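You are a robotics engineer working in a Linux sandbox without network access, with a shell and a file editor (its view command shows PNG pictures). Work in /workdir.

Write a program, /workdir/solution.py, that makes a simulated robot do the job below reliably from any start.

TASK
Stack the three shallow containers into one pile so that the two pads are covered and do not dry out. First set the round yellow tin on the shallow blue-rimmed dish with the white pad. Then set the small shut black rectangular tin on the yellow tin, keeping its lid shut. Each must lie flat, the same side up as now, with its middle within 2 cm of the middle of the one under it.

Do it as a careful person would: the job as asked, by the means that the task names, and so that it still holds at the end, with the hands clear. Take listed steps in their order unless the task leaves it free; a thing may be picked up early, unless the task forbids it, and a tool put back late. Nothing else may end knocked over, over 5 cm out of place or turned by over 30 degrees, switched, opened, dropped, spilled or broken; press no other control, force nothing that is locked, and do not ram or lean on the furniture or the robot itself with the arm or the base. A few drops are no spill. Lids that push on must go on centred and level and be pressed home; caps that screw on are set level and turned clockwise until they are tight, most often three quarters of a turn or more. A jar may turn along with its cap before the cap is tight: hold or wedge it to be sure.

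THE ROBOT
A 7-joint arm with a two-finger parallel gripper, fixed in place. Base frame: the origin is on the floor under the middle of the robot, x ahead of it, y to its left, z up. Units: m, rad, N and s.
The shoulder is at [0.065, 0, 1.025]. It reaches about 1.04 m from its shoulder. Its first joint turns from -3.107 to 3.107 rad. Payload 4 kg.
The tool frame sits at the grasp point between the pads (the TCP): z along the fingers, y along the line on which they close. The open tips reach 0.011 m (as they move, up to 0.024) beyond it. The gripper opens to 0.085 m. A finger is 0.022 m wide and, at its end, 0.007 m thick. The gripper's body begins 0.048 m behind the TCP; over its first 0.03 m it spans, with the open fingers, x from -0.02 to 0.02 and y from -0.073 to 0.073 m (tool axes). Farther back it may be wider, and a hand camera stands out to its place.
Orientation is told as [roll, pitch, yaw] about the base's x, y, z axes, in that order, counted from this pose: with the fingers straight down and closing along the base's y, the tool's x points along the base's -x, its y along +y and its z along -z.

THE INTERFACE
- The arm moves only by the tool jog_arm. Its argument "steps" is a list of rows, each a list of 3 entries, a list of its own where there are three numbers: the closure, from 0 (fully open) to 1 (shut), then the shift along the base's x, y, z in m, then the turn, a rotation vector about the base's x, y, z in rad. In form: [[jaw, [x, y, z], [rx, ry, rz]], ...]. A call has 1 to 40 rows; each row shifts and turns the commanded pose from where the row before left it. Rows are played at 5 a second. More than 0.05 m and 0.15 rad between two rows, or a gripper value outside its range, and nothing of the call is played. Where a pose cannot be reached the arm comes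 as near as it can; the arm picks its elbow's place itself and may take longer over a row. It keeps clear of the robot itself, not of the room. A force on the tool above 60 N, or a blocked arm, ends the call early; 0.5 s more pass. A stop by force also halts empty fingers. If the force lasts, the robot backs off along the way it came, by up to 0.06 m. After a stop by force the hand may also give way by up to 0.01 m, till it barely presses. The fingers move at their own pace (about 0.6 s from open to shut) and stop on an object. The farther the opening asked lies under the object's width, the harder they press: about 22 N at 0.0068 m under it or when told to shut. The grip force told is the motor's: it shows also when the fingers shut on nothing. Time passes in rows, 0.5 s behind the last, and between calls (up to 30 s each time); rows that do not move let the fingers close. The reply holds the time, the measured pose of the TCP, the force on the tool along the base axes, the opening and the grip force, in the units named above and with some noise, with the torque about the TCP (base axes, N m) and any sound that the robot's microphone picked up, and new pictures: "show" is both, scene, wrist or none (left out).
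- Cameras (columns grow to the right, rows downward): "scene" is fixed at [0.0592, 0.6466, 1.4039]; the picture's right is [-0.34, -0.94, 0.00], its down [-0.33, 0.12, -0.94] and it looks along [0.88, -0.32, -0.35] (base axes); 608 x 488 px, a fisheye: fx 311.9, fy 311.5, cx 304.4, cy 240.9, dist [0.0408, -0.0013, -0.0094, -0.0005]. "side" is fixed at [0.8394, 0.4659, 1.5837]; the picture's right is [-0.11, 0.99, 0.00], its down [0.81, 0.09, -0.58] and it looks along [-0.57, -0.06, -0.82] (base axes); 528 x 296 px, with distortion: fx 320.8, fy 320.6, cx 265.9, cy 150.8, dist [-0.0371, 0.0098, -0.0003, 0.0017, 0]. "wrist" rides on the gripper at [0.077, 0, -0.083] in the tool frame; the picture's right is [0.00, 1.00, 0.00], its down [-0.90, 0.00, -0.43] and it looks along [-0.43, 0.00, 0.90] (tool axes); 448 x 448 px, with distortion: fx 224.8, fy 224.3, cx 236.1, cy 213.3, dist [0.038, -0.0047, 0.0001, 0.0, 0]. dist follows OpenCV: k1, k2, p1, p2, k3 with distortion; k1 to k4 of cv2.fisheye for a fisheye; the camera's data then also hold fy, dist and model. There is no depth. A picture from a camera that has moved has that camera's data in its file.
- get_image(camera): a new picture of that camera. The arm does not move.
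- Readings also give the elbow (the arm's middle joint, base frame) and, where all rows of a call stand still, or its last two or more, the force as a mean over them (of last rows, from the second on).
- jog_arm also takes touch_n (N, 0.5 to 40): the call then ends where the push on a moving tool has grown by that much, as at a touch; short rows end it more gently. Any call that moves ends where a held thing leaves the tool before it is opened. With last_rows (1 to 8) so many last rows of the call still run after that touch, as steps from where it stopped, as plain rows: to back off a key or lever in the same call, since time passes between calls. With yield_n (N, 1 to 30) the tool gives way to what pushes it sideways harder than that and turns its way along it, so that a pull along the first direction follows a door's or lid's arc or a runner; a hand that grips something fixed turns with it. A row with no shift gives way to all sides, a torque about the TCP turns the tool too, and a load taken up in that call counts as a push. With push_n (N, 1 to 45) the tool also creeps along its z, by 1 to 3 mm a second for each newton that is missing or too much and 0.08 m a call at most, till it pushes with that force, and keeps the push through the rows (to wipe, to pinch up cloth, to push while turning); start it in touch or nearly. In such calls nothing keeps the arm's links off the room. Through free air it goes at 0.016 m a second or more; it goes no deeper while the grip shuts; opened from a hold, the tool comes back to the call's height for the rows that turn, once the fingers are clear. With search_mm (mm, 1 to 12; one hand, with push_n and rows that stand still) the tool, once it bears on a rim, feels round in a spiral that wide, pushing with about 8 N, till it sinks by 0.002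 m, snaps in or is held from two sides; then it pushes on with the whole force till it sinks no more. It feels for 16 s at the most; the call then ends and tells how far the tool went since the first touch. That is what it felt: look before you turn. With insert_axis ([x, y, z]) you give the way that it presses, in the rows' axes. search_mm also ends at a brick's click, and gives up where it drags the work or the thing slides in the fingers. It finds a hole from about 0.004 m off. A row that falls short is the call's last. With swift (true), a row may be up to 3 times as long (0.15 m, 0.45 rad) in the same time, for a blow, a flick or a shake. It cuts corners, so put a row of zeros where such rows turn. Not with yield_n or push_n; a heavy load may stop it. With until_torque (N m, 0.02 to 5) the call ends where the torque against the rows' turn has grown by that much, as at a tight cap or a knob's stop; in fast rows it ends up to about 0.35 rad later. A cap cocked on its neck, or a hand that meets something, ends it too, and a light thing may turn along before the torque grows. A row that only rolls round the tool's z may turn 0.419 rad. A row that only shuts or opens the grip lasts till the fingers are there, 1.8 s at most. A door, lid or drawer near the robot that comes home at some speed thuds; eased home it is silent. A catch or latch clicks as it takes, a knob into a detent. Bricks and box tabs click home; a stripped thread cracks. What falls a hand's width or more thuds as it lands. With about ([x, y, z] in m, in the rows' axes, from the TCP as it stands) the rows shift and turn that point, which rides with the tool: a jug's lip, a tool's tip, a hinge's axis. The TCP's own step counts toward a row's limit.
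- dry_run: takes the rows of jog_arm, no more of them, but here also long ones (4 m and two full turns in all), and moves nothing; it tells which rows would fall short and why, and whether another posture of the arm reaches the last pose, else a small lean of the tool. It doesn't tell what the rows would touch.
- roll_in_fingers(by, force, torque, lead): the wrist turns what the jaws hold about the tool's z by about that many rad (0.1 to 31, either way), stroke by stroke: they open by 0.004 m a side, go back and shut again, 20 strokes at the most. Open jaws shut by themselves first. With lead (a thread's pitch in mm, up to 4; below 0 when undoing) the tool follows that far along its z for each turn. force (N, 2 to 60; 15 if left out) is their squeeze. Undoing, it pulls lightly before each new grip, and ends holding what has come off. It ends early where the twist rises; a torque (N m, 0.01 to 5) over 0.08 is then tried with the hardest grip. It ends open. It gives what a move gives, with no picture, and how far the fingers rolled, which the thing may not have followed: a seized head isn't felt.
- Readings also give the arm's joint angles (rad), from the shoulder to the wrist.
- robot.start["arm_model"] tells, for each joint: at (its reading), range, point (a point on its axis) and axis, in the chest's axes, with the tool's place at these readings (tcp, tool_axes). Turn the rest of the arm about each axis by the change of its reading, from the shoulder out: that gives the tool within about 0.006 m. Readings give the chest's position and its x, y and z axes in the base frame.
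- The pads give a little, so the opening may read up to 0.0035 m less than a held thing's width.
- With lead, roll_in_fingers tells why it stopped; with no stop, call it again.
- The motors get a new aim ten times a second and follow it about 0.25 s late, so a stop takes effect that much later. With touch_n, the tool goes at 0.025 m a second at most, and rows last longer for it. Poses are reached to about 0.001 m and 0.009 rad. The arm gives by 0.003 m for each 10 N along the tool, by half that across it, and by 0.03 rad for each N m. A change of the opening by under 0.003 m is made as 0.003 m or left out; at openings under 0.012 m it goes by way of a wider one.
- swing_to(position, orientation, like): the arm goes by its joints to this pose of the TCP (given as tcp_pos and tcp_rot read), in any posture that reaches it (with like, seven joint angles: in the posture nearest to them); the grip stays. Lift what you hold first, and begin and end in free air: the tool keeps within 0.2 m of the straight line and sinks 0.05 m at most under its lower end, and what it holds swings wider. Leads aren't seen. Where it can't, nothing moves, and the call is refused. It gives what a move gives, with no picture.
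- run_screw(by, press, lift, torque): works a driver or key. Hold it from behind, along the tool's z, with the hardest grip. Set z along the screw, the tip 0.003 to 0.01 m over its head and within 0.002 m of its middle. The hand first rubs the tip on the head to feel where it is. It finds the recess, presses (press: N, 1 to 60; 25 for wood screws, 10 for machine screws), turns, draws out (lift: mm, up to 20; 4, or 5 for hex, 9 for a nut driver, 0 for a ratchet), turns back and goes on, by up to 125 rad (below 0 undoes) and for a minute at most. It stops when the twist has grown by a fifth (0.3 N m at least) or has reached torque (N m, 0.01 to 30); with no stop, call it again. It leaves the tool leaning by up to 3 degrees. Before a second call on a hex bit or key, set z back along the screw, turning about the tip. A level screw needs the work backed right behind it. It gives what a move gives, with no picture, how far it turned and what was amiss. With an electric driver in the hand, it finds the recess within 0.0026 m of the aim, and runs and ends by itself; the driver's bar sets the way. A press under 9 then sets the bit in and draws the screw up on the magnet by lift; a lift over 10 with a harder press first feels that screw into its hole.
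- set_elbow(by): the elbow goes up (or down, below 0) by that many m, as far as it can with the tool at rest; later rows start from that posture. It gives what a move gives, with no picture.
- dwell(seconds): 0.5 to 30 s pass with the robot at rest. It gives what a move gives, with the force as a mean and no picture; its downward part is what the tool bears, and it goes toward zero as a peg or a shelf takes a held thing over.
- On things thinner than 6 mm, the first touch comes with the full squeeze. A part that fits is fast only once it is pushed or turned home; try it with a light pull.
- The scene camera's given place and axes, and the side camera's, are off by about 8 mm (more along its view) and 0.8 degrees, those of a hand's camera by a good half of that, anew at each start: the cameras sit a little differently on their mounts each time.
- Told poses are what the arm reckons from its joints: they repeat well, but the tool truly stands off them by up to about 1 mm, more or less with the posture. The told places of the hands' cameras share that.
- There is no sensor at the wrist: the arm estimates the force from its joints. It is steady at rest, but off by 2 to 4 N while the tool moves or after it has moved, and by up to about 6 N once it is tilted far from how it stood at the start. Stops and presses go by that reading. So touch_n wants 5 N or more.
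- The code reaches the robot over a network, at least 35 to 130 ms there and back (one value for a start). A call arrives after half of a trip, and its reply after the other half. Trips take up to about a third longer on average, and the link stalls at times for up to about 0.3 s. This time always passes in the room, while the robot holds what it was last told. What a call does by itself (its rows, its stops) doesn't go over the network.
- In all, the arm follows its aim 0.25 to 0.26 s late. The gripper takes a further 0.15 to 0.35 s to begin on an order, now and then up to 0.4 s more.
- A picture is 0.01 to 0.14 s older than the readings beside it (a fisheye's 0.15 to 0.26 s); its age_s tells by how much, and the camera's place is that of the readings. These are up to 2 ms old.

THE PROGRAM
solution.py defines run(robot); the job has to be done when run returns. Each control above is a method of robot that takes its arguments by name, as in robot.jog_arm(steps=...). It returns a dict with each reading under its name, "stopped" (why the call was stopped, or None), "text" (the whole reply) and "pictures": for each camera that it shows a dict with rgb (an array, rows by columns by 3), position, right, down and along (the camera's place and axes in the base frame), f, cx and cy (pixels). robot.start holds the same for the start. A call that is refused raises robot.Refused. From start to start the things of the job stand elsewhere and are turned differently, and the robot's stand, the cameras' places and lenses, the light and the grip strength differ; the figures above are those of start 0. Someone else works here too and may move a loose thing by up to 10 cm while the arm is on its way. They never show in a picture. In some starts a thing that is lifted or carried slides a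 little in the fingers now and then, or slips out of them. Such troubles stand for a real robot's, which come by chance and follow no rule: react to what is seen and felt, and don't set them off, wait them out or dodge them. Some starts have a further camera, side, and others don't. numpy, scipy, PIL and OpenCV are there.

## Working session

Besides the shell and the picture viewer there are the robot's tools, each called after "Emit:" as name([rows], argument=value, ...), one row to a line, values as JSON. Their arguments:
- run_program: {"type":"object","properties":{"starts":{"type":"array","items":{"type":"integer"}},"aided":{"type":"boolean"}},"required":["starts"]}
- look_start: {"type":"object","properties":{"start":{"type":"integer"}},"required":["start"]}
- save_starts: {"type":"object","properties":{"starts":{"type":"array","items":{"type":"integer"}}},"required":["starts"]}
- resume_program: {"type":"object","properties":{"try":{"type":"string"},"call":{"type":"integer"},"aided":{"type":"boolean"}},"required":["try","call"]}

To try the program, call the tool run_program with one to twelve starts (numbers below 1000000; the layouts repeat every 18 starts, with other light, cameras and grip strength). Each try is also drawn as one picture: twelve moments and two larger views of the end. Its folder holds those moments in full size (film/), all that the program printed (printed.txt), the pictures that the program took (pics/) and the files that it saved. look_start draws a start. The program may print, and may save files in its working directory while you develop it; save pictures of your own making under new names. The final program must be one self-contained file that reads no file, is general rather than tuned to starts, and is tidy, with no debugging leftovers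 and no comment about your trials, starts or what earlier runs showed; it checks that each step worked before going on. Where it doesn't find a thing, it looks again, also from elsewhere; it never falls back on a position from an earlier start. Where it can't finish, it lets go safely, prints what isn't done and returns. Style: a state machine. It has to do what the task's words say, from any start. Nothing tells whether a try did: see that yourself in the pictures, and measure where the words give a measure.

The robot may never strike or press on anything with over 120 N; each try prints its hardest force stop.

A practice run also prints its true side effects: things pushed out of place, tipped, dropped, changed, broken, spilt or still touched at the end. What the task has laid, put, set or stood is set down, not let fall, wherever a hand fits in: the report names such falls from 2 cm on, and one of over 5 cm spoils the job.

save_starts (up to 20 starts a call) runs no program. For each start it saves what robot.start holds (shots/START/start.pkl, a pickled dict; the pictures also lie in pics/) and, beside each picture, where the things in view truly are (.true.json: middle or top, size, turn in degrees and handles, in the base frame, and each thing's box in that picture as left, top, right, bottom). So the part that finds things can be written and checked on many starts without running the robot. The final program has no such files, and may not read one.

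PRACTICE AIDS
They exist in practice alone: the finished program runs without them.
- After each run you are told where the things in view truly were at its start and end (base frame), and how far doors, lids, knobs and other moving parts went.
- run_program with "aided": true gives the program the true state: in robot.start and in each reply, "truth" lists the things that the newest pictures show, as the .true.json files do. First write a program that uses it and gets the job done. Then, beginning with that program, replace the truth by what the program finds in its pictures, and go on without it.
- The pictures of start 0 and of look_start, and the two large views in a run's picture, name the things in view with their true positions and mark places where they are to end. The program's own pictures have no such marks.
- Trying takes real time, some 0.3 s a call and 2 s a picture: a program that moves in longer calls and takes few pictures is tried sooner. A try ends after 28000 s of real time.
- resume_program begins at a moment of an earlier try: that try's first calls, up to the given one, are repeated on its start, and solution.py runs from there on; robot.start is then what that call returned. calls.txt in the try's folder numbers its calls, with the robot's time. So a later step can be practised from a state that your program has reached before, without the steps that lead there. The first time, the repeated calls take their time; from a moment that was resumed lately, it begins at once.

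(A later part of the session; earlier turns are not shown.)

View /workdir/runs/017_start1018/film.png

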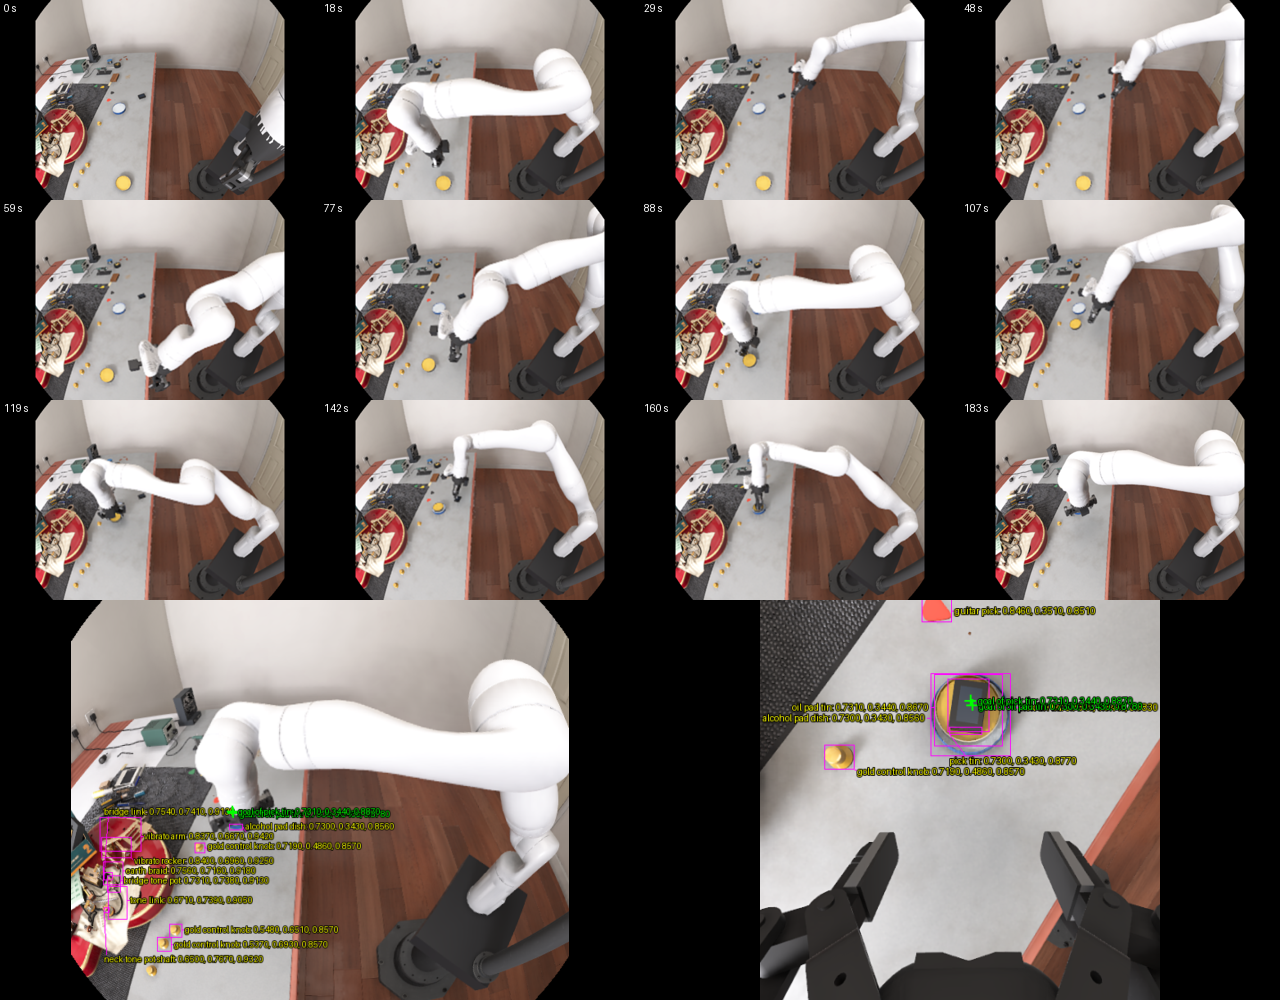

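```bash
cd /workdir && cat runs/017_start1018/printed.txt && cmp runs/017_start1018/solution.py solution.py && echo same
```

```text
APPROACH: the yellow tin has been moved
CARRY: stopped in row 7: the held thing left the tool; the commanded pose is now the measured one
CARRY: stopped in row 6: the held thing left the tool; the commanded pose is now the measured one
CARRY: stopped in row 14: the held thing left the tool; the commanded pose is now the measured one
CARRY: stopped in row 11: the held thing left the tool; the commanded pose is now the measured one
Done: yellow tin 2 mm off centre, black tin 1 mm off centre
same
```

Emit:
run_program(starts=[1020,1021,1022,1023,1024,1025], aided=false)

```text
start 1020: the program ran to its end; ended at 156 s after 66 calls; force stops 0; side effects: none; picture: runs/018_start1020/film.png
truly, at the start (base frame, m): oil pad tin middle [0.316, 0.712, 0.856], turned 162.0 degrees; alcohol pad dish middle [0.388, 0.431, 0.856], turned -164.0 degrees; pick tin middle [0.624, 0.171, 0.854], turned 126.0 degrees; gold control knob middle [0.478, 0.651, 0.857], turned -45.0 degrees; gold control knob middle [0.466, 0.693, 0.857], turned -45.0 degrees
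truly, at the end (base frame, m): oil pad tin middle [0.386, 0.432, 0.867], turned 79.0 degrees; alcohol pad dish middle [0.388, 0.431, 0.856], turned -164.0 degrees; pick tin middle [0.386, 0.43, 0.877], turned -166.0 degrees; pick tin lid middle [0.386, 0.431, 0.883], turned to -0.0 degrees (shut 0.0, open 120.0); gold control knob middle [0.478, 0.651, 0.857], turned -45.0 degrees; gold control knob middle [0.648, 0.486, 0.857], turned -45.0 degrees; gold control knob middle [0.466, 0.693, 0.857], turned -45.0 degrees; gold control knob middle [0.427, 0.753, 0.857], turned -45.0 degrees; tone link middle [0.6, 0.739, 0.905]; neck tone pot middle [0.59, 0.77, 0.914], turned -73.0 degrees; bridge tone pot middle [0.66, 0.738, 0.913], turned -83.0 degrees; earth braid middle [0.685, 0.716, 0.918]; guitar pick middle [0.775, 0.351, 0.851], turned -35.0 degrees; polishing cloth middle [0.622, 0.784, 0.9], its own corners [[0.513, 0.828, 0.852], [0.648, 0.619, 0.901], [0.744, 0.784, 0.901], [0.603, 0.916, 0.901]], 95% lying open; neck link middle [0.606, 0.794, 0.908]; felt oil dauber middle [0.304, 0.842, 0.877], turned -10.0 degrees
truly, parts that move: pick tin lid turns from 0 (shut) to 120 (open) degrees: -0 at the start, -0 to -0 on the way, -0 at the end; vibrato arm turns from 0 (shut) to 130 (open) degrees: 0 at the start, 0 to 0 on the way, 0 at the end
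APPROACH: the yellow tin has been moved
LIFT: stopped in row 5: the held thing left the tool; the commanded pose is now the measured one
CARRY: stopped in row 11: the held thing left the tool; the commanded pose is now the measured one
Done: yellow tin 3 mm off centre, black tin 1 mm off centre

start 1021: the program ran to its end; ended at 110 s after 49 calls; force stops 0; side effects: none; picture: runs/018_start1021/film.png
truly, at the start (base frame, m): oil pad tin middle [0.463, 0.483, 0.856], turned -173.0 degrees; alcohol pad dish middle [0.346, 0.434, 0.856], turned 52.0 degrees; pick tin middle [0.595, 0.451, 0.854], turned -46.0 degrees
truly, at the end (base frame, m): oil pad tin middle [0.345, 0.435, 0.867], turned 115.0 degrees; alcohol pad dish middle [0.346, 0.434, 0.856], turned 52.0 degrees; pick tin middle [0.347, 0.435, 0.877], turned 18.0 degrees; pick tin lid middle [0.347, 0.435, 0.883], turned to -0.0 degrees (shut 0.0, open 120.0); gold control knob middle [0.513, 0.615, 0.857], turned -45.0 degrees; gold control knob middle [0.502, 0.658, 0.857], turned -45.0 degrees; gold control knob middle [0.463, 0.718, 0.857], turned -45.0 degrees; gold control knob middle [0.684, 0.451, 0.857], turned -45.0 degrees; felt oil dauber middle [0.339, 0.806, 0.877], turned -10.0 degrees; tone link middle [0.636, 0.703, 0.905]; neck tone pot shaft middle [0.615, 0.732, 0.932], turned to 95.0 degrees (shut 0.0, open 300.0); neck tone pot middle [0.625, 0.735, 0.914], turned -73.0 degrees; polishing cloth middle [0.658, 0.749, 0.9], its own corners [[0.549, 0.793, 0.852], [0.683, 0.584, 0.901], [0.78, 0.749, 0.901], [0.638, 0.881, 0.901]], 95% lying open; bridge tone pot middle [0.696, 0.703, 0.913], turned -83.0 degrees; neck link middle [0.642, 0.759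, 0.908]
truly, parts that move: pick tin lid turns from 0 (shut) to 120 (open) degrees: -0 at the start, -0 to -0 on the way, -0 at the end; neck tone pot shaft turns from 0 (shut) to 300 (open) degrees: 95 at the start, 95 to 95 on the way, 95 at the end; vibrato arm turns from 0 (shut) to 130 (open) degrees: 0 at the start, 0 to 0 on the way, 0 at the end
Done: yellow tin 2 mm off centre, black tin 2 mm off centre

start 1022: the program ran to its end; ended at 140 s after 62 calls; force stops 0; side effects: none; picture: runs/018_start1022/film.png
truly, at the start (base frame, m): oil pad tin middle [0.173, 0.715, 0.856], turned -141.0 degrees; alcohol pad dish middle [0.496, 0.399, 0.856], turned 123.0 degrees; pick tin middle [0.57, 0.548, 0.854], turned -54.0 degrees
truly, at the end (base frame, m): oil pad tin middle [0.496, 0.4, 0.867], turned 120.0 degrees; alcohol pad dish middle [0.496, 0.399, 0.856], turned 123.0 degrees; pick tin middle [0.495, 0.401, 0.877], turned -99.0 degrees; pick tin lid middle [0.495, 0.401, 0.883], turned to -0.0 degrees (shut 0.0, open 120.0); gold control knob middle [0.684, 0.521, 0.857], turned -45.0 degrees; gold control knob middle [0.513, 0.686, 0.857], turned -45.0 degrees; guitar pick middle [0.811, 0.386, 0.851], turned -35.0 degrees; gold control knob middle [0.502, 0.729, 0.857], turned -45.0 degrees; guitar pick middle [0.861, 0.336, 0.851], turned 85.0 degrees; tone link middle [0.636, 0.774, 0.905]; gold control knob middle [0.463, 0.789, 0.857], turned -45.0 degrees; earth braid middle [0.72, 0.752, 0.918]; bridge tone pot middle [0.696, 0.773, 0.913], turned -83.0 degrees; neck tone pot middle [0.625, 0.806, 0.914], turned -73.0 degrees; vibrato arm middle [0.801, 0.702, 0.942], turned to 0.0 degrees (shut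 0.0, open 130.0); polishing cloth middle [0.658, 0.82, 0.9], its own corners [[0.549, 0.864, 0.852], [0.683, 0.654, 0.901], [0.78, 0.82, 0.901], [0.638, 0.952, 0.901]], 95% lying open
truly, parts that move: pick tin lid turns from 0 (shut) to 120 (open) degrees: -0 at the start, -0 to 0.8 on the way, -0 at the end; vibrato arm turns from 0 (shut) to 130 (open) degrees: 0 at the start, 0 to 0 on the way, 0 at the end; meter key slides from 0 (shut) to 2 (open) mm: -0 at the start, -0 to -0 on the way, -0 at the end
CARRY: stopped in row 7: the held thing left the tool; the commanded pose is now the measured one
CARRY: stopped in row 6: the held thing left the tool; the commanded pose is now the measured one
CARRY: stopped in row 3: the held thing left the tool; the commanded pose is now the measured one
Done: yellow tin 1 mm off centre, black tin 1 mm off centre

start 1023: the program ran to its end; ended at 126 s after 53 calls; force stops 0; side effects: none; picture: runs/018_start1023/film.png
truly, at the start (base frame, m): oil pad tin middle [0.32, 0.578, 0.856], turned 138.0 degrees; alcohol pad dish middle [0.583, 0.316, 0.856], turned 68.0 degrees; pick tin middle [0.715, 0.179, 0.854], turned -43.0 degrees; gold control knob middle [0.548, 0.58, 0.857], turned -45.0 degrees; gold control knob middle [0.537, 0.622, 0.857], turned -45.0 degrees; gold control knob middle [0.498, 0.683, 0.857], turned -45.0 degrees
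truly, at the end (base frame, m): oil pad tin middle [0.583, 0.318, 0.867], turned 56.0 degrees; alcohol pad dish middle [0.583, 0.316, 0.856], turned 68.0 degrees; pick tin middle [0.584, 0.317, 0.877], turned -7.0 degrees; pick tin lid middle [0.584, 0.316, 0.883], turned to -0.0 degrees (shut 0.0, open 120.0); gold control knob middle [0.719, 0.415, 0.857], turned -45.0 degrees; gold control knob middle [0.548, 0.58, 0.857], turned -45.0 degrees; guitar pick middle [0.846, 0.28, 0.851], turned -35.0 degrees; gold control knob middle [0.537, 0.622, 0.857], turned -45.0 degrees; guitar pick middle [0.896, 0.23, 0.851], turned 85.0 degrees; tone link middle [0.671, 0.668, 0.905]; earth braid middle [0.756, 0.646, 0.918]; vibrato arm middle [0.837, 0.596, 0.942], turned to 0.0 degrees (shut 0.0, open 130.0); bridge tone pot middle [0.731, 0.667, 0.913], turned -83.0 degrees; gold control knob middle [0.498, 0.683, 0.857], turned -45.0 degrees; neck tone pot middle [0.661, 0.7, 0.914], turned -73.0 degrees; bridge link middle [0.754, 0.67, 0.913]
truly, parts that move: pick tin lid turns from 0 (shut) to 120 (open) degrees: -0 at the start, -0 to -0 on the way, -0 at the end; vibrato arm turns from 0 (shut) to 130 (open) degrees: 0 at the start, 0 to 0 on the way, 0 at the end
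APPROACH: the yellow tin has been moved
Done: yellow tin 1 mm off centre, black tin 1 mm off centre

start 1024: the program ran to its end; ended at 115 s after 49 calls; force stops 0; side effects: none; picture: runs/018_start1024/film.png
truly, at the start (base frame, m): oil pad tin middle [0.361, 0.613, 0.856], turned -37.0 degrees; alcohol pad dish middle [0.513, 0.501, 0.856], turned 65.0 degrees; pick tin middle [0.629, 0.191, 0.854], turned 127.0 degrees; pick tin lid middle [0.63, 0.191, 0.86], turned to -0.0 degrees (shut 0.0, open 120.0); gold control knob middle [0.584, 0.615, 0.857], turned -45.0 degrees
truly, at the end (base frame, m): oil pad tin middle [0.512, 0.502, 0.867], turned -105.0 degrees; alcohol pad dish middle [0.513, 0.501, 0.856], turned 65.0 degrees; pick tin middle [0.512, 0.501, 0.877], turned -170.0 degrees; pick tin lid middle [0.512, 0.502, 0.883], turned to -0.0 degrees (shut 0.0, open 120.0); gold control knob middle [0.584, 0.615, 0.857], turned -45.0 degrees; gold control knob middle [0.573, 0.658, 0.857], turned -45.0 degrees; gold control knob middle [0.534, 0.718, 0.857], turned -45.0 degrees; felt oil dauber middle [0.41, 0.806, 0.877], turned -10.0 degrees; gold control knob middle [0.754, 0.45, 0.857], turned -45.0 degrees; tone link middle [0.707, 0.703, 0.905]; neck tone pot middle [0.696, 0.735, 0.914], turned -73.0 degrees; felt polishing block middle [0.361, 0.877, 0.864], turned -69.0 degrees; polishing cloth middle [0.729, 0.749, 0.9], its own corners [[0.62, 0.793, 0.852], [0.754, 0.583, 0.901], [0.851, 0.749, 0.901], [0.709, 0.881, 0.901]], 95% lying open; bridge tone pot middle [0.767, 0.702, 0.913], turned -83.0 degrees; output jack middle [0.683, 0.81, 0.909], turned -47.0 degrees; jack lead middle [0.707,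 0.793, 0.905]
truly, parts that move: pick tin lid turns from 0 (shut) to 120 (open) degrees: -0 at the start, -0 to -0 on the way, -0 at the end; vibrato arm turns from 0 (shut) to 130 (open) degrees: 0 at the start, 0 to 0 on the way, 0 at the end
Done: yellow tin 2 mm off centre, black tin 1 mm off centre

start 1025: the program ran to its end; ended at 120 s after 50 calls; force stops 0; side effects: none; picture: runs/018_start1025/film.png
truly, at the start (base frame, m): oil pad tin middle [0.319, 0.533, 0.856], turned 95.0 degrees; alcohol pad dish middle [0.442, 0.448, 0.856], turned 28.0 degrees; pick tin middle [0.781, 0.239, 0.854], turned 124.0 degrees
truly, at the end (base frame, m): oil pad tin middle [0.442, 0.448, 0.867], turned 44.0 degrees; alcohol pad dish middle [0.442, 0.448, 0.856], turned 28.0 degrees; pick tin middle [0.442, 0.448, 0.877], turned -168.0 degrees; pick tin lid middle [0.442, 0.448, 0.883], turned to -0.0 degrees (shut 0.0, open 120.0); gold control knob middle [0.548, 0.651, 0.857], turned -45.0 degrees; gold control knob middle [0.537, 0.693, 0.857], turned -45.0 degrees; gold control knob middle [0.719, 0.486, 0.857], turned -45.0 degrees; gold control knob middle [0.498, 0.753, 0.857], turned -45.0 degrees; tone link middle [0.671, 0.739, 0.905]; neck tone pot shaft middle [0.65, 0.767, 0.932], turned to 95.0 degrees (shut 0.0, open 300.0); neck tone pot middle [0.661, 0.77, 0.914], turned -73.0 degrees; bridge tone pot shaft middle [0.726, 0.737, 0.929], turned to 205.0 degrees (shut 0.0, open 300.0); felt oil dauber middle [0.374, 0.842, 0.877], turned -10.0 degrees; bridge tone pot middle [0.731, 0.738, 0.913], turned -83.0 degrees; earth braid middle [0.756, 0.716, 0.918]; polishing cloth middle [0.693, 0.784, 0.9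], its own corners [[0.584, 0.828, 0.852], [0.719, 0.619, 0.901], [0.815, 0.784, 0.901], [0.673, 0.916, 0.901]], 95% lying open
truly, parts that move: pick tin lid turns from 0 (shut) to 120 (open) degrees: -0 at the start, -0 to 0.1 on the way, -0 at the end; neck tone pot shaft turns from 0 (shut) to 300 (open) degrees: 95 at the start, 95 to 95 on the way, 95 at the end; bridge tone pot shaft turns from 0 (shut) to 300 (open) degrees: 205 at the start, 205 to 205 on the way, 205 at the end; vibrato arm turns from 0 (shut) to 130 (open) degrees: 0 at the start, 0 to 0 on the way, 0 at the end
Done: yellow tin 1 mm off centre, black tin 1 mm off centre
```

View /workdir/runs/018_start1022/film.png

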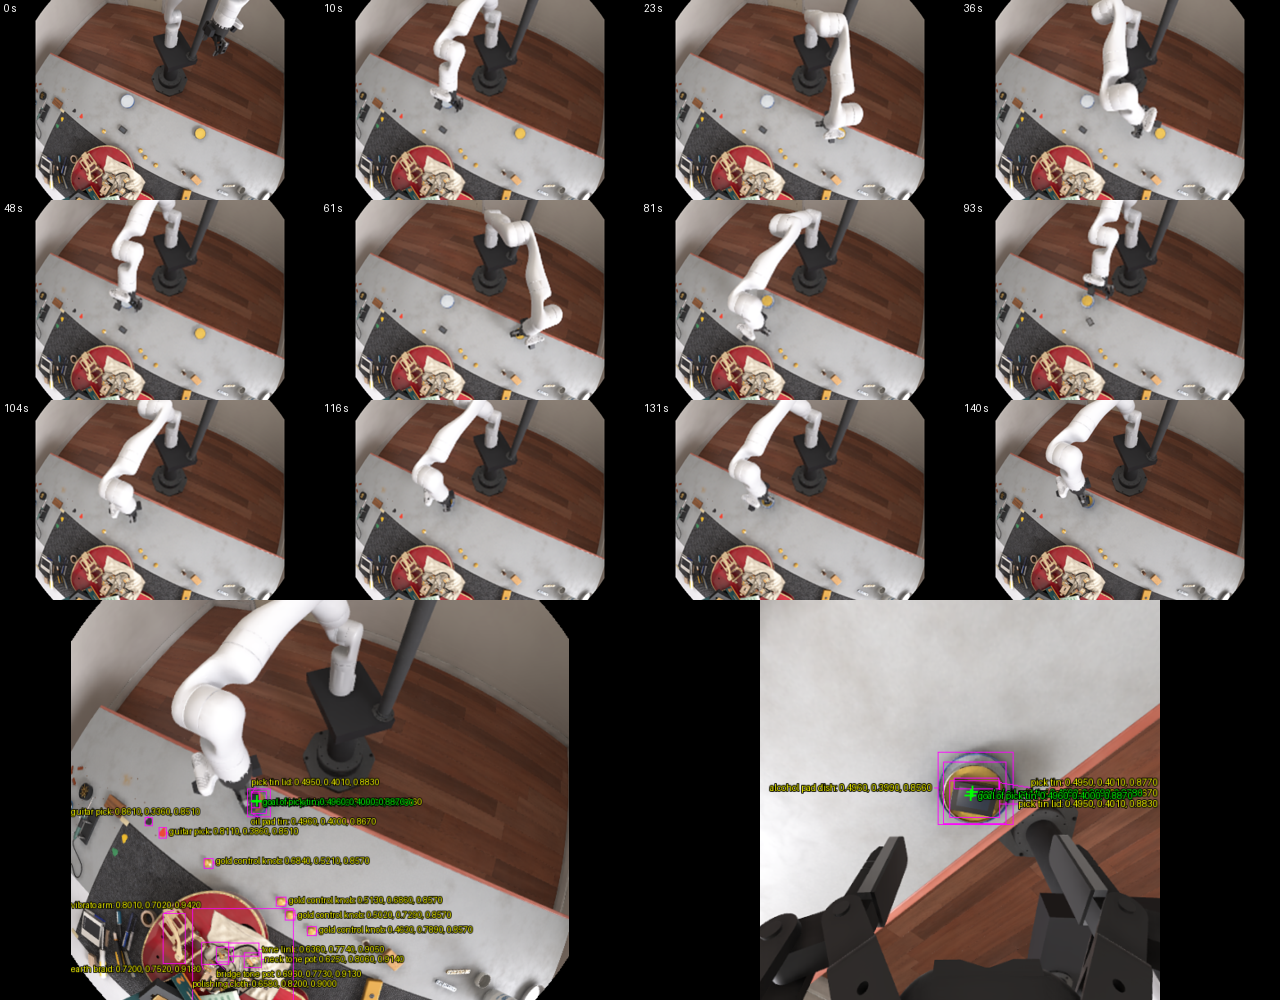

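```bash
cd /workdir && for d in runs/017_* runs/018_*; do printf "%s slips=%s moved=%s same=%s | %s\n" $d $(grep -c "left the tool" $d/printed.txt) $(grep -c "been moved" $d/printed.txt) $(cmp -s $d/solution.py solution.py && echo y || echo n) "$(tail -1 $d/printed.txt)"; done; echo; cat runs/017_*/printed.txt runs/018_*/printed.txt | grep -v "^Done" | sed 's/row [0-9]*/row N/' | sort | uniq -c; grep -nE "open\(|truth|pickle|\.json|imwrite" solution.py; md5sum solution.py
```

```text
runs/017_start1008 slips=0 moved=0 same=y | Done: yellow tin 2 mm off centre, black tin 2 mm off centre
runs/017_start1009 slips=2 moved=0 same=y | Done: yellow tin 2 mm off centre, black tin 1 mm off centre
runs/017_start1010 slips=0 moved=0 same=y | Done: yellow tin 3 mm off centre, black tin 3 mm off centre
runs/017_start1011 slips=1 moved=0 same=y | Done: yellow tin 1 mm off centre, black tin 1 mm off centre
runs/017_start1012 slips=1 moved=0 same=y | Done: yellow tin 2 mm off centre, black tin 2 mm off centre
runs/017_start1013 slips=0 moved=0 same=y | Done: yellow tin 2 mm off centre, black tin 1 mm off centre
runs/017_start1014 slips=0 moved=0 same=y | Done: yellow tin 1 mm off centre, black tin 2 mm off centre
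runs/017_start1015 slips=0 moved=0 same=y | Done: yellow tin 1 mm off centre, black tin 1 mm off centre
runs/017_start1016 slips=0 moved=1 same=y | Done: yellow tin 1 mm off centre, black tin 2 mm off centre
runs/017_start1017 slips=2 moved=0 same=y | Done: yellow tin 1 mm off centre, black tin 1 mm off centre
runs/017_start1018 slips=4 moved=1 same=y | Done: yellow tin 2 mm off centre, black tin 1 mm off centre
runs/017_start1019 slips=0 moved=1 same=y | Done: yellow tin 1 mm off centre, black tin 2 mm off centre
runs/018_start1020 slips=2 moved=1 same=y | Done: yellow tin 3 mm off centre, black tin 1 mm off centre
runs/018_start1021 slips=0 moved=0 same=y | Done: yellow tin 2 mm off centre, black tin 2 mm off centre
runs/018_start1022 slips=3 moved=0 same=y | Done: yellow tin 1 mm off centre, black tin 1 mm off centre
runs/018_start1023 slips=0 moved=1 same=y | Done: yellow tin 1 mm off centre, black tin 1 mm off centre
runs/018_start1024 slips=0 moved=0 same=y | Done: yellow tin 2 mm off centre, black tin 1 mm off centre
runs/018_start1025 slips=0 moved=0 same=y | Done: yellow tin 1 mm off centre, black tin 1 mm off centre

      5 APPROACH: the yellow tin has been moved
     11 CARRY: stopped in row N: the held thing left the tool; the commanded pose is now the measured one
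      4 LIFT: stopped in row N: the held thing left the tool; the commanded pose is now the measured one
aec8bc9a9c61bdb5c7f6d8d435002cfe  solution.py
```

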